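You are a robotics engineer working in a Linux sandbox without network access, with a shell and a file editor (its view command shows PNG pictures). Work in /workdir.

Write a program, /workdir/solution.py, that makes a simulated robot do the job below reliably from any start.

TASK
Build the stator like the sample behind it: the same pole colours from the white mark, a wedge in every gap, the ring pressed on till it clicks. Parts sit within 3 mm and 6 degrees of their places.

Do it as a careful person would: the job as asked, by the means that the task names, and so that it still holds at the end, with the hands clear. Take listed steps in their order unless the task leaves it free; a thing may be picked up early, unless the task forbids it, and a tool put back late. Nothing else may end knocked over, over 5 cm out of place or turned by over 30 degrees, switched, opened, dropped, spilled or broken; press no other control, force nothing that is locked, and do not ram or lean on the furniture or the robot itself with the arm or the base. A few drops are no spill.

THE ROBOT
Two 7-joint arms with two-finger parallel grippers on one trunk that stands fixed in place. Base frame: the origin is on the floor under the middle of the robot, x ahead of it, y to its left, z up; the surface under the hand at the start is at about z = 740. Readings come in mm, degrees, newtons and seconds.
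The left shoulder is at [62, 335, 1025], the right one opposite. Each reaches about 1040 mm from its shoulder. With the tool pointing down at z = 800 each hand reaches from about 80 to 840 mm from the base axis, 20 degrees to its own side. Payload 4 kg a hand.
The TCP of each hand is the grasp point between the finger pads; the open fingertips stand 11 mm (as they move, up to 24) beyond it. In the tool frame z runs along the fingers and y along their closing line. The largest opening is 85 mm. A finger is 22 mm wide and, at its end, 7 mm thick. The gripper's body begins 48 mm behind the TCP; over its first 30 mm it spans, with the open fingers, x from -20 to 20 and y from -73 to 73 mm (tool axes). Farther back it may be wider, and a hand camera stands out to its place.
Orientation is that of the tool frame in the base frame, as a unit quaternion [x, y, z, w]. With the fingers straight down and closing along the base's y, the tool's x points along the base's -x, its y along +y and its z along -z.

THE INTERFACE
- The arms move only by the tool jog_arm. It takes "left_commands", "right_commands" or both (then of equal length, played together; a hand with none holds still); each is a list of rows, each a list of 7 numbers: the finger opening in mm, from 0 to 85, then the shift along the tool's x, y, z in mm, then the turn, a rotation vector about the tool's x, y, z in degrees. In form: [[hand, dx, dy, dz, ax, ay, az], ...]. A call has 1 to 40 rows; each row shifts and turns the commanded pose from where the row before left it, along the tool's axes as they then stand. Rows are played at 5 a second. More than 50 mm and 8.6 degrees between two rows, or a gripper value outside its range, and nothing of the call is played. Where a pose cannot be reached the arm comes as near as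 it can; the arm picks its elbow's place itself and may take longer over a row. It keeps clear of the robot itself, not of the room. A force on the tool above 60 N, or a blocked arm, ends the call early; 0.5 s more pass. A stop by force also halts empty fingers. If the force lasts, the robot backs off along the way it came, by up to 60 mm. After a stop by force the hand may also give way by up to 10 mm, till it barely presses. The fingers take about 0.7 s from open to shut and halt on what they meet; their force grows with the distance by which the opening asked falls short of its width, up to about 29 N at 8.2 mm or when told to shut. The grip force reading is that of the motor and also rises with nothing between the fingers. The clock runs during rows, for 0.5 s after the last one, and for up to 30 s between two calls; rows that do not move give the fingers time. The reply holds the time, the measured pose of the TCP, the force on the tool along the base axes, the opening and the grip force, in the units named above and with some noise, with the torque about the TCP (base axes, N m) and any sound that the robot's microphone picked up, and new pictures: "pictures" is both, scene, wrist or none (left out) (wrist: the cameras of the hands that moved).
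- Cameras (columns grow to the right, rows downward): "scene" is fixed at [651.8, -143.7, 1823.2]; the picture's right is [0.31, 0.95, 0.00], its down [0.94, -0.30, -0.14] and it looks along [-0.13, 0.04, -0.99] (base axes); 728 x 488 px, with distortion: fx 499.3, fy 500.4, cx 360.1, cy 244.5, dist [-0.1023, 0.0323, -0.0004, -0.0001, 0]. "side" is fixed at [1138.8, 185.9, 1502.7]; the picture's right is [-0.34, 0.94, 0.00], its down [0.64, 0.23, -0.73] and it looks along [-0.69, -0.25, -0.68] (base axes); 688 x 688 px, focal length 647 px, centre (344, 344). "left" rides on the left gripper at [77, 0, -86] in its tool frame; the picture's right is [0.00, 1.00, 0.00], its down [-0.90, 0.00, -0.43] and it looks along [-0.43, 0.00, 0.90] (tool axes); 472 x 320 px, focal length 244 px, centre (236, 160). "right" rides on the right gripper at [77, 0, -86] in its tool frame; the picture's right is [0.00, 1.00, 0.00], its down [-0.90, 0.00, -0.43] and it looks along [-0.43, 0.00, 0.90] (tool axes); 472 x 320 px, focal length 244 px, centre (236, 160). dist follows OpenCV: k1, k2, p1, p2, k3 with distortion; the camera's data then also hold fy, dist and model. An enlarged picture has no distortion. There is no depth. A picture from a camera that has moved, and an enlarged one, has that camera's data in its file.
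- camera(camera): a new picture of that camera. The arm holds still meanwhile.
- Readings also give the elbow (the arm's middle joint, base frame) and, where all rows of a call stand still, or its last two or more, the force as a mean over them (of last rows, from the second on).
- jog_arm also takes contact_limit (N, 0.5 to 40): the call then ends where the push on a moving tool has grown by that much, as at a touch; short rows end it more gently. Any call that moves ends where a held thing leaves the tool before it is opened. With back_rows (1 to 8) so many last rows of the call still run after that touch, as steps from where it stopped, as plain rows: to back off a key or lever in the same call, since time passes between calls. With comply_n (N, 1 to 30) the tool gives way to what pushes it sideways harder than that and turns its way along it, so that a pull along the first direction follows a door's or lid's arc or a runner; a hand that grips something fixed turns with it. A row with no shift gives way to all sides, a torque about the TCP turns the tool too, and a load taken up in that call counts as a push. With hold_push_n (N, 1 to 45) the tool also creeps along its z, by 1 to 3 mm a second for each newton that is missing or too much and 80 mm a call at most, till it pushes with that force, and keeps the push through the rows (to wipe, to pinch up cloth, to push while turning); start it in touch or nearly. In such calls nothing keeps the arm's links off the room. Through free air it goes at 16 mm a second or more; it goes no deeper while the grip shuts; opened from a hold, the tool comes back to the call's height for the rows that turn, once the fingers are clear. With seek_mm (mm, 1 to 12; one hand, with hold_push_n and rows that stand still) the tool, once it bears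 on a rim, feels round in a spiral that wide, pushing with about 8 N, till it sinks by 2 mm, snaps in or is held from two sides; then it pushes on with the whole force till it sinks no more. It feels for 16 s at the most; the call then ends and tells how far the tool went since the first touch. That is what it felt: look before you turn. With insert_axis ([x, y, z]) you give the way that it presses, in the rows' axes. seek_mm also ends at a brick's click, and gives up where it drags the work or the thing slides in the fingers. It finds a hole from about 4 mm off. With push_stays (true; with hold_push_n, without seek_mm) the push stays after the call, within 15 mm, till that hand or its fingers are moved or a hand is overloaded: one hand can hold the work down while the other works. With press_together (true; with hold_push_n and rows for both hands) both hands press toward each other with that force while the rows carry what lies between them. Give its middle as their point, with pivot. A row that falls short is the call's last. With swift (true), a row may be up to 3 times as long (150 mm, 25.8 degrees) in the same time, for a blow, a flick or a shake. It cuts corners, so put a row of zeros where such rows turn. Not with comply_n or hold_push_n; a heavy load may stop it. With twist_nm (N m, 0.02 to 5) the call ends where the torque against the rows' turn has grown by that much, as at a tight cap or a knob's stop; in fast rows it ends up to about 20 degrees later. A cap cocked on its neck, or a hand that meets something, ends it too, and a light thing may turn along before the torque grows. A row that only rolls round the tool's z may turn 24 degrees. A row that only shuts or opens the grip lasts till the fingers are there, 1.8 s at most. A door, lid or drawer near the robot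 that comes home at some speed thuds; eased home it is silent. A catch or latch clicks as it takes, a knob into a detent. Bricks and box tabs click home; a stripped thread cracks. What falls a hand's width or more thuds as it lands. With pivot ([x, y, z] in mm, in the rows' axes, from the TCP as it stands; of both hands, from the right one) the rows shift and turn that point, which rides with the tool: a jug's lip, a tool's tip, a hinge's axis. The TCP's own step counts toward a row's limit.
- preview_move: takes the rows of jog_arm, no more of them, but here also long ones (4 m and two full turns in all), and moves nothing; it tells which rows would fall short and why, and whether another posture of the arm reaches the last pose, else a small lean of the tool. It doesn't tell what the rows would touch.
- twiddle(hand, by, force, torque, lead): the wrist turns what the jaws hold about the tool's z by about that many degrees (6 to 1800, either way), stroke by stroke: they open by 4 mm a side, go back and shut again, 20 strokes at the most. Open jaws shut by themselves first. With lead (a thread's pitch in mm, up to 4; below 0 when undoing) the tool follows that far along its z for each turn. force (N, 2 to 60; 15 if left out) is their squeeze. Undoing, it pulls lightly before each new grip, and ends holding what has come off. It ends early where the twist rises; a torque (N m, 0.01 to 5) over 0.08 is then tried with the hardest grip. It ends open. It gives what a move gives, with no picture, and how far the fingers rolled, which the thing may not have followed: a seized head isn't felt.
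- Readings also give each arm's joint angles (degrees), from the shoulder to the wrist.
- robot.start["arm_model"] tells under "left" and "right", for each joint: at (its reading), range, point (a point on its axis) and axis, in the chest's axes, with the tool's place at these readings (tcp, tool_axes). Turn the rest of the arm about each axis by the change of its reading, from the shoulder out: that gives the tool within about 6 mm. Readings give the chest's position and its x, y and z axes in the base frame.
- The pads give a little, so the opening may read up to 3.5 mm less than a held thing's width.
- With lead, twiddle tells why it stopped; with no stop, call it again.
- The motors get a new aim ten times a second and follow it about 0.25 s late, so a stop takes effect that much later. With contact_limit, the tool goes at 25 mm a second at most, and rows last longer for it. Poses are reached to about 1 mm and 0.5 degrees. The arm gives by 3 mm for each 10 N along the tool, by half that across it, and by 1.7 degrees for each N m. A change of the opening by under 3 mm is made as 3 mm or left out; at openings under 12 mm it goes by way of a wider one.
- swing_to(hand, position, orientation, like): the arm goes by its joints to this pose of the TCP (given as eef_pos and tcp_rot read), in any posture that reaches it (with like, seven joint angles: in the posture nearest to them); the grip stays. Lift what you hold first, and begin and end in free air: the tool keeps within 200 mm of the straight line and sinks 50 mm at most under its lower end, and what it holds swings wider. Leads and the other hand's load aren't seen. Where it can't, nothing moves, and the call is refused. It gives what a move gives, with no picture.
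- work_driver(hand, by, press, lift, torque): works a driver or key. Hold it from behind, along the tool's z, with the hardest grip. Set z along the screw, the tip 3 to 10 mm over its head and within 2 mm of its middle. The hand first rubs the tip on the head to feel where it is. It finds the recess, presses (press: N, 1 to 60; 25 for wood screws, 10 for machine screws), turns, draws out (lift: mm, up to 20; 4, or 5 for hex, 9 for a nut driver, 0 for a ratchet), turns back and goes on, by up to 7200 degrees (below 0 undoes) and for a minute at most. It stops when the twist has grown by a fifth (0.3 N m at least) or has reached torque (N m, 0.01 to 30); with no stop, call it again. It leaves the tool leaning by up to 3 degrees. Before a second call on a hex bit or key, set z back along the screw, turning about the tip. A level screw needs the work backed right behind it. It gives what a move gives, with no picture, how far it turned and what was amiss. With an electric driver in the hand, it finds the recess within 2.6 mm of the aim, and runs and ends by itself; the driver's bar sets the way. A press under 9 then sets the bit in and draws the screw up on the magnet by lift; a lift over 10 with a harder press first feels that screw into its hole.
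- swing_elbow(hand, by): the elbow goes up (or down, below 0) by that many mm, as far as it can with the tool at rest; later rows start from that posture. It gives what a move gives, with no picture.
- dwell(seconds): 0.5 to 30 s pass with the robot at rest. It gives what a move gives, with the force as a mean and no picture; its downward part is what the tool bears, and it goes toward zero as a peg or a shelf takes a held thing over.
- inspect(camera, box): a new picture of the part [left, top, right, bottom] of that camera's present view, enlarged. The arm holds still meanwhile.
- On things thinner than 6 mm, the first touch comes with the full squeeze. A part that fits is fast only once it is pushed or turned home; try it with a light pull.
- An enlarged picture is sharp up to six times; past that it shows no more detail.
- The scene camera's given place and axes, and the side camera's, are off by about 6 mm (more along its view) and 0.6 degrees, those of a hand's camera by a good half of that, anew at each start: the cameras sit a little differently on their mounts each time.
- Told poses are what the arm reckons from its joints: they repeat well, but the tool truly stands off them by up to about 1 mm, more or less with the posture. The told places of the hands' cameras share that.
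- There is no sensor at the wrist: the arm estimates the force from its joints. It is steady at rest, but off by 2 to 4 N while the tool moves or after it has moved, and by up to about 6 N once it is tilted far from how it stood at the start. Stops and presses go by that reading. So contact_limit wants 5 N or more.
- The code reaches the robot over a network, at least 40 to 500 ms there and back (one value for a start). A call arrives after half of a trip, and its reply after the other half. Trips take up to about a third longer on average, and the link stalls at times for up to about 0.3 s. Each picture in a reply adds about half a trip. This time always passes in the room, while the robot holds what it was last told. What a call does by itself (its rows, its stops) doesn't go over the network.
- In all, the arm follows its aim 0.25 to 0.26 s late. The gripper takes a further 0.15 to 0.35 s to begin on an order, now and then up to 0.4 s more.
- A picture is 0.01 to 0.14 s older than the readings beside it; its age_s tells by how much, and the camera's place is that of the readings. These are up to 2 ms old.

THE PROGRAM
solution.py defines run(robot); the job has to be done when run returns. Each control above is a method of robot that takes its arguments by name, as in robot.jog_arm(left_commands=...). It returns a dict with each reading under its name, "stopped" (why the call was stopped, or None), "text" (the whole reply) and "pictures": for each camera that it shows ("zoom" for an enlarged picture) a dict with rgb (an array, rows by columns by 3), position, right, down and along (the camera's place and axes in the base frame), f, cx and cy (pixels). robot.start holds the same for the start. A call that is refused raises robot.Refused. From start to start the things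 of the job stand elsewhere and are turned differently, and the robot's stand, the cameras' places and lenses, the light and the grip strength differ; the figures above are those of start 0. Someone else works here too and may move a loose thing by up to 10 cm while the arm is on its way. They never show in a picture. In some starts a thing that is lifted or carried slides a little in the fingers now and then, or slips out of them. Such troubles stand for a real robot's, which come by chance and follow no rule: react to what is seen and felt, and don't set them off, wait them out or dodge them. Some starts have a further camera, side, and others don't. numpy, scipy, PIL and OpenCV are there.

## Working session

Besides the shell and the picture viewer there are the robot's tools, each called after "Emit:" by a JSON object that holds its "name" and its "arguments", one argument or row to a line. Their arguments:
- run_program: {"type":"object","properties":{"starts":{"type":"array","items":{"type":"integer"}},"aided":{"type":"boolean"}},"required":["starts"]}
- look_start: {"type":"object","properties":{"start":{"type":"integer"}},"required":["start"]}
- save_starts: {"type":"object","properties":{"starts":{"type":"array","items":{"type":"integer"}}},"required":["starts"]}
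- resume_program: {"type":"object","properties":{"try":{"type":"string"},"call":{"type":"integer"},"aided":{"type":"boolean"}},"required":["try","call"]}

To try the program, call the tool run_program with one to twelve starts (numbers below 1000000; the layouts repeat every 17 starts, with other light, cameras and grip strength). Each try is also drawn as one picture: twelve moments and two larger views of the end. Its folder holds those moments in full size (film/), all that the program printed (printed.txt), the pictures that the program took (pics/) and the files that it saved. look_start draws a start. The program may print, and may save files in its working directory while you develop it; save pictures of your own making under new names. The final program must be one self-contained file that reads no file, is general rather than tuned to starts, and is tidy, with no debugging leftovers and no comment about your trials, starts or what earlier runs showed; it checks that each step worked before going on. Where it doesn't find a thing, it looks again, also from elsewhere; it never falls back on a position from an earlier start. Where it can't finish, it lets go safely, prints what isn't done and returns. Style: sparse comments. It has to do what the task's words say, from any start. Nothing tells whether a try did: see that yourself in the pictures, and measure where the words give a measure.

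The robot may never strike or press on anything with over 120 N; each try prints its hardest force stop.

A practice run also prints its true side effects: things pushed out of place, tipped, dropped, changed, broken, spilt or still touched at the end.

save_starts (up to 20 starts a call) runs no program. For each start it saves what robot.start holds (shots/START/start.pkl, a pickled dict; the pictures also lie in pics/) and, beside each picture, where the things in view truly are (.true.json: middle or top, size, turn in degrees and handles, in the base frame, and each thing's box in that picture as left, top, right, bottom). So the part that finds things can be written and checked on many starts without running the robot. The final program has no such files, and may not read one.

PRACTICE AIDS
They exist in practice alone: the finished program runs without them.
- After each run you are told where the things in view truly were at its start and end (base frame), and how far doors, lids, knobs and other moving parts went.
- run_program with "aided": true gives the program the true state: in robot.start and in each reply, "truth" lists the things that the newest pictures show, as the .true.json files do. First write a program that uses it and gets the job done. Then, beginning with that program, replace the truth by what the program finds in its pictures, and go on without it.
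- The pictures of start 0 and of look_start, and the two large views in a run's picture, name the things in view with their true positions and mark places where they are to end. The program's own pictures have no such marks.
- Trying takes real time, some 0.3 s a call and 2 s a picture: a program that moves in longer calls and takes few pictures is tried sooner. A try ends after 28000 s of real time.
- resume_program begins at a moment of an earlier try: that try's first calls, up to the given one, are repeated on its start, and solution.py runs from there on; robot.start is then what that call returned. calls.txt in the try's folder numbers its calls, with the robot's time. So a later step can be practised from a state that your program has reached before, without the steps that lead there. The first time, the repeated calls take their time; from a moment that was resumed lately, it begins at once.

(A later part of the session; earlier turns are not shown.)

```bash
cd /workdir && cat src/a_geom.py src/b_vision.py
```

```text
"""Builds a six-pole stator after the sample: poles, wedges, locking ring. Units: mm, degrees, N."""
import functools
import itertools

import cv2
import numpy as np
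from scipy.ndimage import gaussian_filter1d
from scipy.spatial import ConvexHull
from scipy.spatial.transform import Rotation

TABLE_Z = 740.0
SAFE_Z = TABLE_Z + 84     # above all loose parts and the seated poles
RIM = 67.0            # top of the housing over the table
POLE_H, POLE_W, POLE_T = 66.0, 36.6, 24.8
CORE_LOW, CORE_TOP = 13.0, 53.0
WEDGE_H, WEDGE_L = 52.0, 26.4
RING_OUT, RING_IN, RING_H, SKIRT = 80.2, 62.8, 12.5, 7.0
TAB_R, TAB_T, TAB_W, TAB_TOP = 71.5, 14.0, 22.0, 30.5
BORE, HOUSING_R = 60.0, 76.2
POLE_R, WEDGE_R = 47.0, 53.6      # seats, from the housing's axis
PLATE_W, PLATE_H = 98.0, 12.0     # half width and height of the housing's base
RING_SEAT = 5.8                   # foot of the seated ring under the housing's top
UP = np.array([0.0, 0.0, 1.0])


class Trouble(Exception):
    """A step did not work out."""


# ---------------------------------------------------------------- frames

def frame(p=(0, 0, 0), turn=(0, 0, 0)):
    T = np.eye(4)
    T[:3, :3] = Rotation.from_rotvec(turn, degrees=True).as_matrix()
    T[:3, 3] = p
    return T


def spin(yaw, p=(0, 0, 0)):
    return frame(p, (0, 0, yaw))


def lying(roll, yaw):
    """A part's z level along the yaw, with its side at the bearing `roll` down."""
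    return spin(yaw) @ frame(turn=(0, 90, 0)) @ spin(-roll)


def inv(T):
    return np.linalg.inv(T)


def carry(T, points):
    return np.asarray(points, float) @ T[:3, :3].T + T[:3, 3]


def shifted(T, by):
    return frame(by) @ T


def raised(T, dz):
    return frame((0, 0, dz)) @ T


def at_height(T, z):
    return raised(T, z - T[2, 3])


def turn_of(T):
    return Rotation.from_matrix(T[:3, :3]).as_rotvec(degrees=True)


def yaw_of(T):
    return np.degrees(np.arctan2(T[1, 0], T[0, 0]))


def tilt_of(T):
    return np.degrees(np.arccos(min(1.0, abs(T[2, 2]))))


def upright(T):
    return bool(tilt_of(T) < 6)


def wrap(angle, period=360):
    return (angle + period / 2) % period - period / 2


def unit(v):
    return v / (np.linalg.norm(v, axis=-1, keepdims=True) + 1e-12)


def heading(angle):
    a = np.radians(angle)
    return np.stack([np.cos(a), np.sin(a), 0 * a], -1)


def bearing(v):
    return np.degrees(np.arctan2(v[1], v[0]))


def apart(a, b):
    return np.hypot(a[0] - b[0], a[1] - b[1])


def gap(A, B):
    """Distance and angle between two frames."""
    return np.linalg.norm(A[:3, 3] - B[:3, 3]), np.linalg.norm(turn_of(inv(A) @ B))


# ---------------------------------------------------------------- shapes

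def prism(outline, low, high, axis=2):
    return np.vstack([np.insert(np.array(outline, float), axis, h, axis=1) for h in (low, high)])


def block(x, y, z):
    return prism([(x[0], y[0]), (x[1], y[0]), (x[1], y[1]), (x[0], y[1])], *z)


def rounded(inset, radius, angles=(0, 45, 90)):
    w, h = POLE_W / 2 - inset - radius, POLE_H / 2 - inset - radius
    return np.array([heading(90.0 * k + a)[:2] * radius + (sx * w, sy * h + POLE_H / 2)
                     for k, (sx, sy) in enumerate([(1, 1), (-1, 1), (-1, -1), (1, -1)]) for a in angles])


def grown(outline, by):
    edge = unit(np.roll(outline, -1, 0) - outline)
    n = edge[:, ::-1] * (1, -1)
    m = np.roll(n, 1, 0)
    return outline + by * (n + m) / (1 + (n * m).sum(1))[:, None]


def loop(points):
    return list(zip(points, np.roll(points, -1, 0)))


def prism_edges(solid, shortest=0.0):
    low, high = np.split(solid, 2)
    return [e for e in loop(low) + loop(high) + list(zip(low, high)) if np.linalg.norm(e[1] - e[0]) > shortest]


def circle(radius, z, step=5.0):
    return heading(np.arange(0, 360, step)) * radius + (0, 0, z)


class Shape:
    """Convex solids (each coloured or not) and points along the edges that show in a picture.

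    Contours are (point, tangent, normal) on round faces, which show only where the view grazes them."""

    def __init__(self, solids, edges=(), contours=(), coloured=None, spacing=2.5):
        self.solids = solids
        self.coloured = coloured or [True] * len(solids)
        self.planes = [np.unique(ConvexHull(s).equations.round(6), axis=0) for s in solids]
        self.corners = np.vstack(solids)
        self.middle = self.corners.mean(0)
        self.radius = np.linalg.norm(self.corners - self.middle, axis=1).max()
        self.turnover = frame((0, 0, self.corners[:, 2].max()), (180, 0, 0))
        marks = list(contours)
        for a, b in edges:
            n = max(1, int(np.linalg.norm(b - a) / spacing))
            marks += [(a + (0.08 + 0.84 * (i + 0.5) / n) * (b - a), unit(b - a), np.zeros(3)) for i in range(n)]
        self.points, self.tangents, self.normals = np.reshape(marks, (-1, 3, 3)).transpose(1, 0, 2)

    def facing(self, T, eye):
        """Which of its edge points show from the eye."""
        rays = unit(self.points - carry(inv(T), eye))
        seen = (abs((rays * self.tangents).sum(1)) < 0.965) & (abs((rays * self.normals).sum(1)) < 0.13)
        seen[seen] = ~self.hides(T, eye, carry(T, self.points[seen]))
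        return seen

    def hides(self, T, eye, points, margin=-0.15):
        back = inv(T)
        points, eye = carry(back, points), carry(back, eye)
        hidden = np.zeros(len(points), bool)
        for planes in self.planes:
            start = points @ planes[:, :3].T + planes[:, 3] - margin
            slope = (eye - points) @ planes[:, :3].T + 1e-9
            t = -start / slope
            hidden |= np.where(slope < 0, t, 0).max(1) < np.where(slope > 0, t, 1).min(1)
        return hidden

    def distance(self, T, points):
        """About how near the points come to it; below 0 inside."""
        points = carry(inv(T), points)
        points = points[np.linalg.norm(points - self.middle, axis=1) < self.radius + 10]
        return min((points @ p[:, :3].T + p[:, 3]).max(1).min() for p in self.planes) if len(points) else np.inf

    def centre(self, T):
        return carry(T, self.middle)

    def foot(self, T):
        return carry(T, self.corners)[:, 2].min()

    def placed(self, T, place, floor):
        """T, shifted so that it rests on the floor with its middle over the place."""
        return shifted(T, (*(np.asarray(place)[:2] - self.centre(T)[:2]), floor - self.foot(T)))

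    def end_up(self, T):
        return T if T[2, 2] > 0 else T @ self.turnover


def pole_shape():
    t = POLE_T / 2
    flanges = [prism(rounded(0.25, 2.9), s * (t - 3), s * t, 0) for s in (1, -1)]
    band = prism(rounded(0.8, 8), -3.1, 3.1, 0)
    coil = prism(rounded(1.8, 6), 3 - t, t - 3, 0)
    tail = prism([(t, -4.25), (t + 7.35, -8), (t + 7.35, 8), (t, 4.25)], CORE_LOW, CORE_TOP)
    shoes = [prism([(-t, 0), (-t, s * 13.1), (-t - 7.4, s * 13.1), (-t - 4.6, s * 5), (-t - 4.3, 0)], CORE_LOW, CORE_TOP)
             for s in (1, -1)]
    edges = [e for s in flanges + [band] for e in prism_edges(s, 12)] + prism_edges(tail)
    edges += [e for s in shoes for e in prism_edges(s) if min(abs(e[0][1]), abs(e[1][1])) > 13]
    angles = np.arange(7.5, 90, 15)
    contours = [((x, *p), (1, 0, 0), (0, *n))
                for inset, radius, across in [(0.25, 2.9, (1 - t, 2 - t, t - 2, t - 1)), (0.8, 8, (-1.5, 0, 1.5))] for x in across
                for p, n in zip(rounded(inset, radius, angles), rounded(-1, 1, angles) - rounded(0, 0, angles))]
    return Shape(flanges + [coil, tail] + shoes, edges, contours, [True] * 3 + [False] * 3)


def wedge_shape():
    h = WEDGE_L / 2
    outline = np.array([(-h, -1.64), (7.24, -13.36), (h, -3.3), (h, 3.3), (7.24, 13.36), (-h, 1.64)])
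    body, ends = prism(outline, 1.4, WEDGE_H - 1.4), prism(grown(outline, -1.25), 0, WEDGE_H)
    return Shape([np.vstack([body, ends])], prism_edges(body) + loop(ends[:6]) + loop(ends[6:]), spacing=1.5)


def ring_shape():
    arcs = [np.vstack([heading(np.array([a, a + 15.0])) * r + (0, 0, z)
                       for r, z in [(RING_IN + 0.5, SKIRT), (RING_IN + 0.5, RING_H), (RING_OUT - 1, RING_H),
                                    (RING_OUT, RING_H - 1), (RING_OUT, 0), (HOUSING_R, 0)]])
            for a in range(0, 360, 15)]
    tabs = [block((s * TAB_R - 6.8, s * TAB_R + 6.8), (-10.6, 10.6), (RING_H, TAB_TOP - 0.7)) for s in (1, -1)]
    rims = [(RING_OUT, 0), (RING_OUT, RING_H - 1.1), (RING_IN, RING_H - 0.6), (RING_IN, SKIRT)]
    edges = [e for r, z in rims for e in loop(circle(r, z, 3))]
    return Shape(arcs + tabs, edges + [e for t in tabs for e in prism_edges(t)[4:]])


def housing_shape():
    """Origin in the middle of its top, x towards a slot."""
    corner = BORE * np.tan(np.pi / 6)
    side = np.array([(BORE, -corner, 0), (BORE, -5.05, 0), (67.25, -8.25, 0), (67.25, 8.25, 0), (BORE, 5.05, 0)])
    bore = np.vstack([carry(spin(60 * k), side) for k in range(6)])[:, :2]
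    wall, top = prism(bore, -40, -1.5), prism(grown(bore, 1.35), 0, 0)[:30]
    edges = loop(top) + loop(wall[30:]) + [e for i, e in enumerate(loop(wall[:30])) if i % 5 in (0, 4)]
    edges += [(wall[i], wall[i + 30]) for i in range(30) if i % 5 in (1, 4)]
    edges += loop(circle(HOUSING_R - 1.4, 0, 3)) + loop(circle(HOUSING_R, -1.4, 3))
    solids = []
    for k in range(6):
        for s in (1, -1):
            plan = np.array([(BORE, 5.05), (67.25, 8.25), (67.25, 0), (76, 0), (73.5, 19.7), (65.8, 38), (BORE, corner)])
            for part in (plan[[0, 1, 4, 5, 6]], plan[[1, 2, 3, 4]]):
                solids.append(carry(spin(60 * k), prism(part * (1, s), -40, -1.5)))
    return Shape(solids, edges)


def base_shape():
    """The housing's plate, bolts and collar, in its frame."""
    low, top = -RIM, PLATE_H - RIM
    bolts = [block((x - 7, x + 7), (y - 7, y + 7), (top, top + 7)) for x in (-88.5, 88.5) for y in (-88.5, 88.5)]
    collar = [prism([heading(a + d)[:2] * r for d in (0, 30.0) for r in (66, 86)], top, top + 20) for a in range(0, 360, 30)]
    return Shape([block((-PLATE_W, PLATE_W), (-PLATE_W, PLATE_W), (low, top))] + bolts + collar)


def hand_shape(opening):
    """Fingers and knuckles in the tool frame."""
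    w, tip = opening / 2, fingertip(opening)
    return Shape([block((-x, x), (s * y0, s * y1), z) for s in (1, -1) for x, y0, y1, z in
                  [(11, w, w + 7.5, (tip - 38, tip)), (14, w + 2, w + 22, (-40, tip - 24)), (20, w, 73, (-48, tip - 48)),
                   (20, 0, 73, (-80, -46))]])


def fingertip(opening):
    """How far the fingertips stand beyond the TCP."""
    return np.interp(opening, [0, 25, 45, 65, 85], [24, 23.3, 21.3, 17.4, 11])


POLE, WEDGE, RING, HOUSING, BASE = pole_shape(), wedge_shape(), ring_shape(), housing_shape(), base_shape()
CORE = Shape(POLE.solids[3:])


# ---------------------------------------------------------------- pictures

class View:
    def __init__(self, picture, mount=np.eye(4)):
        self.rgb = picture['rgb']
        self.f, self.centre = picture['f'], np.array([picture['cx'], picture['cy']])
        u, _, v = np.linalg.svd(np.array([picture['right'], picture['down'], picture['along']]).T)
        self.told = frame(picture['position'])
        self.told[:3, :3] = u @ v
        self.T = self.told @ mount
        self.tone = np.sqrt(self.rgb.astype(np.float32))
        self.screens = []     # (shape, pose) of what may stand in the way

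    @property
    def eye(self):
        return self.T[:3, 3]

    def project(self, points):
        d = (np.asarray(points, float) - self.eye) @ self.T[:3, :3]
        return self.f * d[..., :2] / np.maximum(d[..., 2:], 1) + self.centre

    def scale(self, points):
        return self.f / np.maximum((np.asarray(points, float) - self.eye) @ self.T[:3, 2], 1)

    def ray(self, uv):
        d = (np.asarray(uv, float) - self.centre) / self.f
        return np.concatenate([d, np.ones_like(d[..., :1])], -1) @ self.T[:3, :3].T

    def ground(self, uv, z):
        d = self.ray(uv)
        return self.eye + d * ((z - self.eye[2]) / d[..., 2:])

    def inside(self, uv, margin=3):
        return ((uv > margin) & (uv < np.array(self.rgb.shape[1::-1]) - margin)).all(-1)

    def shows(self, points, screens=()):
        seen = self.inside(self.project(points))
        for shape, T in list(screens) + self.screens:
            seen[seen] = ~shape.hides(T, self.eye, points[seen], 0.5)
        return seen

    def edges(self, points, tangents, spread):
        """For each point, the plane through the eye and the nearest picture edge, and that edge's strength."""
        uv, scale = self.project(points), self.scale(points)
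        along = unit(self.project(points + tangents) - uv)
        across = along[:, ::-1] * (1, -1)
        sigma = np.maximum(spread * scale, 0.8)
        reach = int(2.5 * sigma.max() + 3)
        k = np.arange(-reach, reach + 0.1, 0.5)
        strip = uv[:, None] + across[:, None] * k[:, None]
        profile = sum(sample(self.tone, strip + along[:, None] * s, cv2.INTER_CUBIC) for s in (-1.5, 0, 1.5)) / 3
        g = 2 * np.linalg.norm(gaussian_filter1d(profile, 1.2, axis=1, order=1), axis=2)
        peak = (g >= np.roll(g, 1, 1)) & (g > np.roll(g, -1, 1))
        peak[:, :2] = peak[:, -2:] = False
        merit = peak * np.minimum(g, 0.5) * np.exp(-0.5 * (k / sigma[:, None]) ** 2)
        rows, i = np.arange(len(uv)), merit.argmax(1).clip(1, len(k) - 2)
        a, b, c = g[rows, i - 1], g[rows, i], g[rows, i + 1]
        hit = uv + across * (k[i] + (0.25 * (a - c) / (a - 2 * b + c - 1e-9)).clip(-0.5, 0.5))[:, None]
        return unit(np.cross(self.ray(hit), self.ray(hit + along))), np.minimum(b * peak[rows, i] / 0.4, 1)


def sample(image, uv, how=cv2.INTER_LINEAR):
    uv = (uv - 0.5).astype(np.float32)
    flat = uv if uv.ndim == 3 else uv[:, None]
    out = cv2.remap(image, flat[..., 0], flat[..., 1], how, borderMode=cv2.BORDER_REPLICATE)
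    return out if uv.ndim == 3 else out[:, 0]


def nudge(x):
    return frame(x[:3], x[3:])


def fit(shape, T, views, loose, spreads, loose_mount=None, screens=(), axes=None):
    """Moves T, in its own or the given axes and as far as `loose` allows, till the shape's edges lie on those in the views.

    With loose_mount the camera's mounting is solved too. Returns the pose, the share of edges met and the mount."""
    start, axes = T, T if axes is None else axes
    inner = inv(axes) @ T
    prior = np.r_[loose, [1e-6] * 6 if loose_mount is None else loose_mount].astype(float) ** -2
    x = np.zeros(12)
    base = [inv(v.told) @ v.T for v in views]
    for spread in spreads:
        found = []
        for v in views:
            points, tangents = carry(T, shape.points), shape.tangents @ T[:3, :3].T
            seen = shape.facing(T, v.eye)
            seen[seen] = v.shows(points[seen], screens)
            if seen.sum() < 12:
                return start, 0.0, base[0]
            normals, strength = v.edges(points[seen], tangents[seen], spread)
            found.append((carry(inner, shape.points[seen]), normals @ v.T[:3, :3], strength))
        for _ in range(3):
            rows, errors, strengths = [], [], []
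            for v, (local, normals, strength) in zip(views, found):
                to_eye = inv(v.T) @ T @ inv(inner)
                seen, own = carry(to_eye, local), normals @ to_eye[:3, :3]
                errors.append((normals * seen).sum(1))
                rows.append(np.hstack([own, np.radians(np.cross(local, own)), -normals, -np.radians(np.cross(seen, normals))]))
                strengths.append(strength)
            J, r, s = np.vstack(rows), np.concatenate(errors), np.concatenate(strengths)
            w = s / (1 + (2 * r / spread) ** 2) / (1.5 * spread + 0.5) ** 2
            x -= np.linalg.solve(J.T @ (J * w[:, None]) + np.diag(prior), J.T @ (w * r) + prior * x)
            T = axes @ nudge(x[:6]) @ inner
            for v, mount in zip(views, base):
                v.T = v.told @ mount @ nudge(x[6:])
    tolerance = max(0.45, spreads[-1], 0.9 / views[0].scale(T[:3, 3]))
    return T, float(np.mean(s * (abs(r) < tolerance))), base[0] @ nudge(x[6:])
```

```bash
cd /workdir && cat src/b2_find.py
```

```text
# ---------------------------------------------------------------- finding things

COLOURS = ('red', 'yellow', 'blue')
# hue, its range, and the least saturation
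TINTS = {'red': (0, 14, 0.42), 'yellow': (50, 14, 0.55), 'blue': (226, 22, 0.4), 'copper': (18, 15, 0.38),
         'wedge': (84, 34, 0.135), 'far wedge': (87, 27, 0.135), 'plate': (150, 24, 0.2), 'far blue': (250, 36, 0.24)}


def shape_of(kind):
    return {'wedge': WEDGE, 'ring': RING}.get(kind, POLE)


def height_of(kind):
    return shape_of(kind).corners[:, 2].max()


def rests(kind):
    """Bearings of the sides on which a part can lie, the handiest first."""
    return (119.8, 30.6, 0) if kind == 'wedge' else (90, 180, 0, 36)


def balanced_hsv(rgb):
    image = cv2.GaussianBlur(rgb.astype(np.float32) / 255, (0, 0), 0.7)
    grey = np.ones(3, np.float32)
    for most in (0.22, 0.12):
        hsv = cv2.cvtColor(image / grey, cv2.COLOR_RGB2HSV)
        plain = image[(hsv[..., 1] < most) & (hsv[..., 2] > 0.25) & (hsv[..., 2] < 0.92)]
        if len(plain) > 0.08 * hsv[..., 0].size:
            grey = np.median(plain / plain.mean(1, keepdims=True), 0)
    return cv2.cvtColor(image / grey, cv2.COLOR_RGB2HSV)


def tint(hsv, name, ease=1.0):
    hue, span, least = TINTS[name]
    return (((span - abs(wrap(hsv[..., 0] - hue))) / 6 + 0.5).clip(0, 1)
            * ((hsv[..., 1] / (least * ease) - 1) / 0.4 + 0.5).clip(0, 1) * (hsv[..., 2] > 0.05)).astype(np.float32)


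def disc(radius):
    n = int(np.ceil(radius))
    return (np.hypot(*np.mgrid[-n:n + 1, -n:n + 1]) <= radius).astype(np.uint8)


def band_mean(image, inner, outer):
    n = int(np.ceil(outer))
    r = np.hypot(*np.mgrid[-n:n + 1, -n:n + 1])
    kernel = ((r >= inner) & (r <= outer)).astype(np.float32)
    return cv2.filter2D(image.astype(np.float32), -1, kernel / kernel.sum())


def colour_mask(view, kind, scale):
    hsv = balanced_hsv(view.rgb)
    bright = hsv[..., 2] / np.median(hsv[..., 2])
    if kind == 'ring':
        return np.interp(bright, [0.35, 0.5], [1, 0]).astype(np.float32)
    if kind == 'wedge':
        ease = np.interp(bright, [0.4, 1, 1.3], [2.1, 0.9, 0.6]) * np.interp(view.rgb[..., 1], [230, 250], [1, 0.6])
        red, green, blue = cv2.GaussianBlur(view.rgb.astype(np.float32), (0, 0), 0.7).transpose(2, 0, 1)
        clipped = (green > 246) & (green > red - 1.5) & (abs(green - blue - 45) < 26) & (bright > 1.04)
        return np.maximum(tint(hsv, kind, ease) * ((hsv[..., 0] > 70) | (hsv[..., 1] < 0.56)), clipped)
    mask = tint(hsv, kind, np.interp(hsv[..., 2], [0.85, 1], [1, 0.5]))
    beside = cv2.dilate(mask, disc(5 * scale))
    return cv2.morphologyEx(np.maximum(mask, tint(hsv, 'copper') * beside), cv2.MORPH_CLOSE, disc(1.2 * scale))


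class Stencil:
    """Where a view shows a part's colour, at about a pixel a millimetre, to lay outlines on."""

    def __init__(self, view, kind, near, alike=()):
        self.view, self.shape = view, shape_of(kind)
        scale = float(view.scale(near))
        self.k = min(1.0, (0.6 if kind == 'ring' else 1.2) / scale)
        self.mask = cv2.resize(colour_mask(view, kind, scale), None, fx=self.k, fy=self.k, interpolation=cv2.INTER_AREA)
        self.halo = disc(5 * scale * self.k)
        dim = cv2.resize(np.float32(view.rgb[..., 1:].min(2) < 232), self.mask.shape[::-1], interpolation=cv2.INTER_AREA)
        self.open = np.maximum(dim, self.mask > 0.5)      # what is neither hidden nor blown out
        for solid in (carry(T, s) for shape, T in view.screens for s in shape.solids):
            if np.linalg.norm(solid.mean(0) - view.eye) < np.linalg.norm(near - view.eye):
                self.fill(self.open, solid, 0)
        for solid in (carry(T, s) for T in alike for s in self.shape.solids):
            self.fill(self.open, solid, 0)
        self.mask *= self.open

    def fill(self, image, points, value):
        uv = (self.view.project(points) * self.k - 0.5).clip(-2000, 2000)
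        cv2.fillConvexPoly(image, cv2.convexHull((uv * 16).astype(np.int32)), value, shift=4)

    def outline(self, T):
        image = np.zeros_like(self.mask)
        side = (self.view.eye - T[:3, 3]) @ T[:3, 0]
        for solid, coloured in zip(self.shape.solids, self.shape.coloured):
            if coloured or side * np.sign(solid[0, 0]) > POLE_T / 2:
                self.fill(image, carry(T, solid), float(coloured))
        return image

    def overlap(self, T):
        body = self.outline(T)
        around = cv2.dilate(body, self.halo) - body
        counted = max((body * self.open).sum(), 0.4 * body.sum())
        return (body * self.mask).sum() / (counted + (around * self.mask).sum() + 20)

    def slide(self, T, radius):
        """The best overlap to be had by shifting T over the table, and that pose."""
        body = self.outline(T)
        around = cv2.dilate(body, self.halo) - body
        x, y, w, h = cv2.boundingRect((around + body).astype(np.uint8))
        if w == 0:
            return 0.0, T
        middle = self.shape.centre(T)
        n = int(radius * self.view.scale(middle) * self.k) + 1
        inner, outer, counted = (cv2.matchTemplate(np.pad(image, n)[y:y + h + 2 * n, x:x + w + 2 * n], t[y:y + h, x:x + w], cv2.TM_CCORR)
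                                 for image, t in ((self.mask, body), (self.mask, around), (self.open, body)))
        merit = inner / (np.maximum(counted, 0.7 * body.sum()) + outer + 20)
        row, col = np.unravel_index(merit.argmax(), merit.shape)
        there = self.view.ground(self.view.project(middle) + (np.array([col, row]) - n) / self.k, middle[2])
        return float(merit.max()), shifted(T, there - middle)


def first(pair):
    return pair[0]


def overlap(stencils, T):
    return sum(s.overlap(T) for s in stencils) / len(stencils)


def climb(stencils, T, axes, moves, sizes):
    """Improves the overlap by trying the moves, given in the frame `axes`, at shrinking sizes."""
    best = overlap(stencils, T)
    for size in sizes:
        steps = [axes @ nudge(s * size * np.array(m, float)) @ inv(axes) for m in moves for s in (1, -1)]
        for _ in range(6):
            before = best
            for step in steps:
                if (merit := overlap(stencils, step @ T)) > best:
                    best, T = merit, step @ T
            if best == before:
                break
    return T


def attitudes(kind):
    """The ways in which a loose part may stand, lie or lean."""
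    if kind == 'ring':
        return [np.eye(4)] + [frame(turn=heading(float(a)) * tilt) for tilt in (12, 26) for a in range(0, 360, 45)]
    return [spin(yaw) for yaw in range(0, 360, 12)] + [lying(roll, yaw) for roll in rests(kind) for yaw in range(0, 360, 15)]


def unlike(shape, A, B):
    """Distance and angle between two poses, but for turns that leave the outline much the same."""
    if shape is RING:
        angle = np.degrees(np.arccos(min(1.0, A[:3, 2] @ B[:3, 2]))) * 3
    else:
        turns = [np.eye(4), shape.turnover] + [spin(180), shape.turnover @ spin(180)] * (shape is POLE)
        angle = min(gap(A @ turn, B)[1] for turn in turns)
    return np.linalg.norm(shape.centre(A) - shape.centre(B)), angle


def fit_resting(shape, T, views, spreads):
    """A fit that leaves the part resting as it does."""
    return fit(shape, T, views, [2, 2, 0.8, 0.1, 0.1, 3.5], spreads, axes=frame(shape.centre(T)))[:2]


def find_part(views, kind, near, radius, floor, alike=()):
    """The pose of a loose part near a place, its merit, and its lead over any other attitude.

    From one view the part is taken to rest on the floor; from several it may be anywhere."""
    shape, moves = shape_of(kind), np.diag([1, 1, 1, 2.5, 2.5, 2.5])
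    stencils = [Stencil(v, kind, near, alike) for v in views]
    trials = [stencils[-1].slide(shape.placed(T, near, floor), radius) for T in attitudes(kind)]
    if max(trials, key=first)[0] < 0.35:
        return None, 0.0, 0.0
    trials = [stencils[-1].slide(T, 8) for _, T in sorted(trials, key=first, reverse=True)[:60]]
    if len(views) > 1:
        lifts = np.arange(-8, 90, 8.0)
        trials = [max(((overlap(stencils, Q), Q) for Q in along_ray(views[-1], shape, T, lifts)), key=first) for _, T in trials]
    picked, results = [], []
    for _, T in sorted(trials, key=first, reverse=True):
        if len(picked) < 7 and all(far > 20 or angle > 35 for far, angle in (unlike(shape, T, other) for other in picked)):
            picked.append(T)
    for T in picked:
        if len(views) == 1:
            T = climb(stencils, T, frame(shape.centre(T)), moves[[0, 1, 5]], (1.5, 0.7))
            T, share = fit_resting(shape, T, views, [1.5, 1, 0.6, 0.4])
        else:
            T = climb(stencils, T, frame(shape.centre(T)), moves, (4, 2, 1))
            T, share, _ = fit(shape, T, views, [2, 2, 2, 4, 4, 4], [2, 1.4, 1, 0.6, 0.4], axes=frame(shape.centre(T)))
        sunk = max(0, floor - 3 - shape.foot(T))
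        results.append(((2 * overlap(stencils, T) + share) / 3 - sunk / 50, T if shape is RING else shape.end_up(T)))
    print('    found', [(round(float(m), 2), round(tilt_of(T))) for m, T in results])  #D
    merit, T = max(results, key=first)
    rivals = [m for m, other in results if unlike(shape, T, other)[1] > 25 and unlike(shape, T, other)[0] < 25]
    if upright(T) and abs(shape.foot(T) - floor) < 4:
        T = fit_resting(shape, shape.placed(spin(yaw_of(T)), shape.centre(T), floor), views, [1, 0.6, 0.4])[0]
    return T, merit, merit - max(rivals, default=0)


def along_ray(view, shape, T, lifts):
    middle = shape.centre(T)
    return [shifted(T, view.ground(view.project(middle), middle[2] + lift) - middle) for lift in lifts]


def tail_evidence(view, P):
    """Near 1 if a pole's narrow tail and wide shoe show as they should at P, near -1 if swapped, 0 if the view cannot tell."""
    facing = unit(carry(inv(P), view.eye) - POLE.middle)[0]
    T = P if facing > 0 else P @ spin(180)
    points = carry(T, [(POLE_T / 2 + 0.3, y, z) for y in np.arange(-16.5, 17) for z in np.arange(2.0, 65, 2)])
    (by_tail, tail), (by_shoe, shoe) = ([CORE.hides(Q, view.eye, points, m) for m in (0.8, -0.8)] for Q in (T, T @ spin(180)))
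    regions = np.array([~by_tail & ~by_shoe, tail & shoe, ~by_tail & shoe]) & view.shows(points)
    if abs(facing) < 0.35 or regions.sum(1).min() < 30:
        return 0.0
    tone = sample(view.tone, view.project(points))
    flange, steel, strip = (np.median(tone[r] / (tone[r].mean(1, keepdims=True) + 0.1), 0) for r in regions)
    bare = (strip - steel) @ (flange - steel) / (np.sum((flange - steel) ** 2) + 1e-3)
    return float(np.sign(facing) * np.clip(2 * bare - 1, -1, 1))


def find_held(view, kind, P, hand, alike=()):
    """The pose of a part that the hand took at P and that may have slid since, and its merit."""
    shape, pads = shape_of(kind), hand @ frame((0, 0, 15))
    stencil = None if kind == 'ring' else Stencil(view, kind, carry(hand, (0, 0, 60)), alike)
    moves = [(1, 0, 0, 0, 0, 0), (0, 0, 1, 0, 0, 0), (0, 0, 0, 0, 1, 0), (1, 0, 0, 0, -1, 0), (1, 0, -1, 0, 0, 0), (0, 0.4, 0, 0, 0, 0)]
    edges = shape.facing(P, view.eye).sum()

    def refined(T, wide):
        if wide:
            T = climb([stencil], T, pads, moves, (2, 1)) if stencil else T
            T = fit(shape, T, [view], [4] * 6, [2, 1.2] if stencil else [6, 4, 3])[0]
        T, share, _ = fit(shape, T, [view], [2] * 6, [2, 1.2, 0.8, 0.5, 0.35])
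        share *= min(1, shape.facing(T, view.eye).sum() / edges + 0.1)
        return ((share + stencil.overlap(T)) / 2 if stencil else share) - 0.004 * sum(gap(P, T)), T

    results = [refined(P, False)]
    for slides in ([(0, 0, 0)], [(0, 0, -10), (0, 0, 10), (-5, 0, 0), (5, 0, 0), (0, 6, 0), (0, 0, -20), (0, 0, 20)]):
        if max(results, key=first)[0] < (0.8 if stencil else 0.6):
            results += [refined(pads @ frame((x, 0, z), (0, turn, 0)) @ inv(pads) @ P, True) for x, z, turn in slides]
    print('    held', [(round(float(m), 2), *np.round(gap(P, T), 1).tolist()) for m, T in results])  #D
    merit, T = max(results, key=first)
    return T, merit


def top_shows(view, kind, P, screens):
    """Whether the part's colour is seen where its top should be."""
    points = shape_of(kind).points
    points = carry(P, points[points[:, 2] > height_of(kind) - 1] * (0.6, 0.6, 1))
    points = points[view.shows(points, screens)]
    return len(points) > 5 and sample(colour_mask(view, kind, float(view.scale(P[:3, 3]))), view.project(points)).mean() > 0.25


def seek(shape, view, poses, radius, step=2.0):
    """The pose, shifted over the table, at which most of the shape's edges meet edges in the view."""
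    tone = cv2.GaussianBlur(view.tone, (0, 0), max(0.8, 0.6 * step * float(view.scale(poses[0][:3, 3]))))
    gx, gy = (cv2.Sobel(tone, -1, *d) / 8 for d in ((1, 0), (0, 1)))
    tensor = np.dstack([(gx * gx).sum(2), (gx * gy).sum(2), (gy * gy).sum(2)])
    full = np.percentile(np.sqrt(tensor[..., 0] + tensor[..., 2]), 92)
    line = np.arange(-radius, radius + 0.1, step)
    shifts = np.array([(x, y, 0) for x in line for y in line if np.hypot(x, y) <= radius])
    results = []
    for T in poses:
        points = carry(T, shape.points[::2])
        seen = ~shape.hides(T, view.eye, points)
        points = points[seen]
        u, v = unit(view.project(points + shape.tangents[::2][seen] @ T[:3, :3].T) - view.project(points)).T
        uv = view.project(points + shifts[:, None])
        xx, xy, yy = np.moveaxis(sample(tensor, uv), 2, 0)
        across = np.sqrt(abs(v * v * xx - 2 * u * v * xy + u * u * yy))
        along = np.sqrt(abs(u * u * xx + 2 * u * v * xy + v * v * yy))
        merit = (((across - 1.5 * along) / full).clip(0, 1) * view.inside(uv)).mean(1)
        results.append((merit.max(), shifted(T, shifts[merit.argmax()])))
    return max(results, key=first)[1]


def find_housing(views, guess):
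    """The housing's pose, the share of its edges met, and the camera's mounting that makes the views agree."""
    rows, places = [np.diag([0.02, 0.02, 0.5, 0.15, 0.15, 0.15])], [np.r_[guess[:3, 3] * (0.02, 0.02, 0.5), 0, 0, 0]]
    good = []
    for view in views:
        T = seek(HOUSING, view, [guess @ spin(a) for a in (-6, -3, 0, 3, 6)], 36)
        T, share, _ = fit(HOUSING, T, [view], [3, 3, 4, 0.1, 0.1, 3], [3, 2, 1.2, 0.8, 0.5])
        print('   view', show(T), round(share, 2))  #D
        if share > 0.55:
            good.append((view, T))
            rows.append(np.hstack([np.eye(3), -view.T[:3, :3]]))
            places.append(T[:3, 3])
    if len(good) < 3:
        return guess, 0.0, np.eye(4)
    x = np.linalg.lstsq(np.vstack(rows), np.concatenate(places), rcond=None)[0]
    for view, _ in good:
        view.T = view.T @ frame(x[3:])
    T = guess @ spin(np.median([yaw_of(inv(guess) @ T) for _, T in good]))
    T[:3, 3] = x[:3]
    return fit(HOUSING, T, [v for v, _ in good], [3, 3, 1, 0.1, 0.1, 1], [2, 1.2, 0.8, 0.5, 0.4], [3, 3, 3, 0.4, 0.4, 0.4])


def find_ring(view, near, radius, z, tabs=True):
    T = seek(RING, view, [frame((near[0], near[1], z))], radius)
    T, share, _ = fit(RING, T, [view], [3, 3, 1, 0.1, 0.1, 0.1], [3, 2, 1.2, 0.8])
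    return turn_ring(view, T) if tabs else (T, share)


def turn_ring(view, T):
    """Turns the ring's pose till its tabs are where the view shows them."""
    value = view.tone.mean(2)
    black, light = (np.median(sample(value, view.project(carry(T, circle(r, h))))) for r, h in ((TAB_R, RING_H), (45, 0)))
    dark = ((black + 0.4 * (light - black) - value) / (0.25 * (light - black) + 1e-3)).clip(-1, 1)

    def cover(solids, pose):
        image = np.zeros(value.shape, np.uint8)
        for solid in solids:
            cv2.fillConvexPoly(image, cv2.convexHull((view.project(carry(pose, solid)) * 16 - 8).astype(np.int32)), 1, shift=4)
        return image > 0

    dark[cover(RING.solids[:-2], T)] = 0
    for shape, pose in view.screens[:1]:
        dark[cover(shape.solids, pose)] = 0
    yaw = max(np.arange(0, 180, 1.5), key=lambda a: dark[cover(RING.solids[-2:], T @ spin(a))].sum())
    return fit(RING, T @ spin(yaw), [view], [1, 1, 1, 0.1, 0.1, 2], [1.2, 0.8, 0.5])[:2]


def find_mark(view, centre, rim, angles):
    """Which of the bearings has the white mark on the wall under the rim; None if none shows it."""
    value, results = view.tone.mean(2), [(0.0, None)]
    heights = rim - np.arange(14.0, 28.0, 2)
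    for angle in angles:
        spot = heading(angle) * HOUSING_R + (centre[0], centre[1], rim - 20)
        if unit(view.eye - spot) @ heading(angle) > 0.2 and view.shows(spot[None])[0]:
            wall = heading(angle + np.array([-7.5, -6, -2, 0, 2, 6, 7.5]))[:, None] * (HOUSING_R + 0.5)
            level = np.median(sample(value, view.project(wall + heights[:, None] * UP + (centre[0], centre[1], 0))), 1)
            results.append((level[2:5].min() / max(level[:2].mean(), level[5:].mean()) - 1, angle))
    contrast, angle = max(results, key=first)
    return angle if contrast > 0.15 else None


def pole_colours(view, centre, rim, angles):
    """How much of each colour shows on the pole tops at the bearings."""
    hsv = balanced_hsv(view.rgb)
    top = np.array([(POLE_R + x, y, POLE_H - CORE_TOP - 0.5) for x in (-11, -1.5, 0, 1.5, 11) for y in range(-12, 13, 3)])
    uv = view.project([carry(spin(a, (centre[0], centre[1], rim)), top) for a in angles])
    return np.stack([sample(tint(hsv, c, np.interp(hsv[..., 2], [0.85, 1], [1, 0.6])), uv).mean(1) for c in COLOURS], 1)


class Overview:
    """The work area as the scene camera shows it, redrawn from straight above."""
    CELL = 2.5
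    X, Y = np.meshgrid(np.arange(250, 1150, CELL), np.arange(-750, 700, CELL), indexing='ij')

    def __init__(self, picture):
        lens = np.array([[picture['f'], 0, picture['cx'] - 0.5], [0, picture.get('fy', picture['f']), picture['cy'] - 0.5], [0, 0, 1]])
        ideal = lens.copy()
        ideal[1, 1] = picture['f']
        self.view = View(dict(picture, rgb=cv2.undistort(picture['rgb'], lens, picture.get('dist', np.zeros(5)), None, ideal)))
        self.hsv = balanced_hsv(self.view.rgb)
        self.grey = (self.hsv[..., 1] < 0.13) & (self.hsv[..., 2] > 0.15)

    def colour(self, kind):
        return tint(self.hsv, 'far ' + kind if kind in ('blue', 'wedge') else kind)

    def plan(self, image, z):
        uv = self.view.project(np.dstack([self.X, self.Y, np.full_like(self.X, z)]))
        return sample(image.astype(np.float32), uv), self.view.inside(uv)

    def band(self, image, z, inner, outer):
        """The mean of the image between two distances from each place at height z."""
        values, seen = self.plan(image, z)
        total, share = (band_mean(m, inner / self.CELL, outer / self.CELL) for m in (values * seen, seen))
        return total / np.maximum(share, 0.3)

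    def off(self, place):
        return np.hypot(self.X - place[0], self.Y - place[1])

    def peak(self, merit, least):
        merit = merit * (np.hypot(self.X, abs(self.Y) - 330) < 1050)
        i = np.unravel_index(merit.argmax(), merit.shape)
        return np.array([self.X[i], self.Y[i]]) if merit[i] > least else None

    def housing(self):
        green = tint(self.hsv, 'plate')
        z = TABLE_Z + 20
        place = self.peak(np.minimum(self.band(green, z, 0, 50), 1.5 * self.band(green, z, 85, 110)) - 2 * self.band(green, z, 140, 170), 0.2)
        if place is None:
            return None
        return seek(HOUSING, self.view, [spin(a, (*place, TABLE_Z + RIM)) for a in range(-30, 30, 6)], 24)

    def sample_stator(self, housing):
        z = TABLE_Z + RIM + 10
        masks = [self.colour(c) for c in COLOURS]
        merit = np.sort([self.band(m, z, 34, 60) for m in masks], 0)[:2].sum(0) - 0.3 * self.band(sum(masks), z, 0, 25)
        return self.peak(merit * (self.off(housing) > 150), 0.2)

    def ring(self, others):
        value, z = np.sqrt(self.hsv[..., 2]), TABLE_Z + RING_H
        merit = 1 - self.band(value, z, 66, 77) / (np.minimum(self.band(value, z, 30, 54), self.band(value, z, 90, 104)) + 1e-3)
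        merit *= (self.band(self.grey, z, 90, 130) > 0.3) & self.plan(value, z)[1]
        for place in others:
            merit *= self.off(place) > 130
        return self.peak(merit, 0.15)

    def parts(self, kind, housing, sample_place, thorough):
        """Places of compact spots of the part's colour, the clearest first."""
        if kind == 'ring':
            return [place for place in [self.ring([housing, sample_place])] if place is not None]
        mask, z = self.colour(kind), TABLE_Z + 35
        fine = self.band(mask, z, 0, 6)
        steps = (heading(np.arange(0, 180, 15.0))[:, :2] * 36 / self.CELL).round().astype(int)
        streak = np.max([np.minimum(np.roll(fine, s, (0, 1)), np.roll(fine, -s, (0, 1))) for s in steps], 0)
        merit = self.band(mask, z, 0, 14) - self.band(mask, z, 32, 44) - 0.7 * streak
        merit *= (self.band(self.grey, z, 28, 70) / 0.55).clip(0, 1) ** 2
        sign = self.X > sample_place[0] - 30      # the sample's sign has the colours of parts
        merit *= (self.off(housing) > 85) & (self.off(sample_place) > np.where(sign, 200 - 85 * thorough, 105))
        places = []
        while len(places) < 9 and (place := self.peak(merit, 0.22)) is not None:
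            places.append(place)
            merit *= self.off(place) > 36
        return places
```

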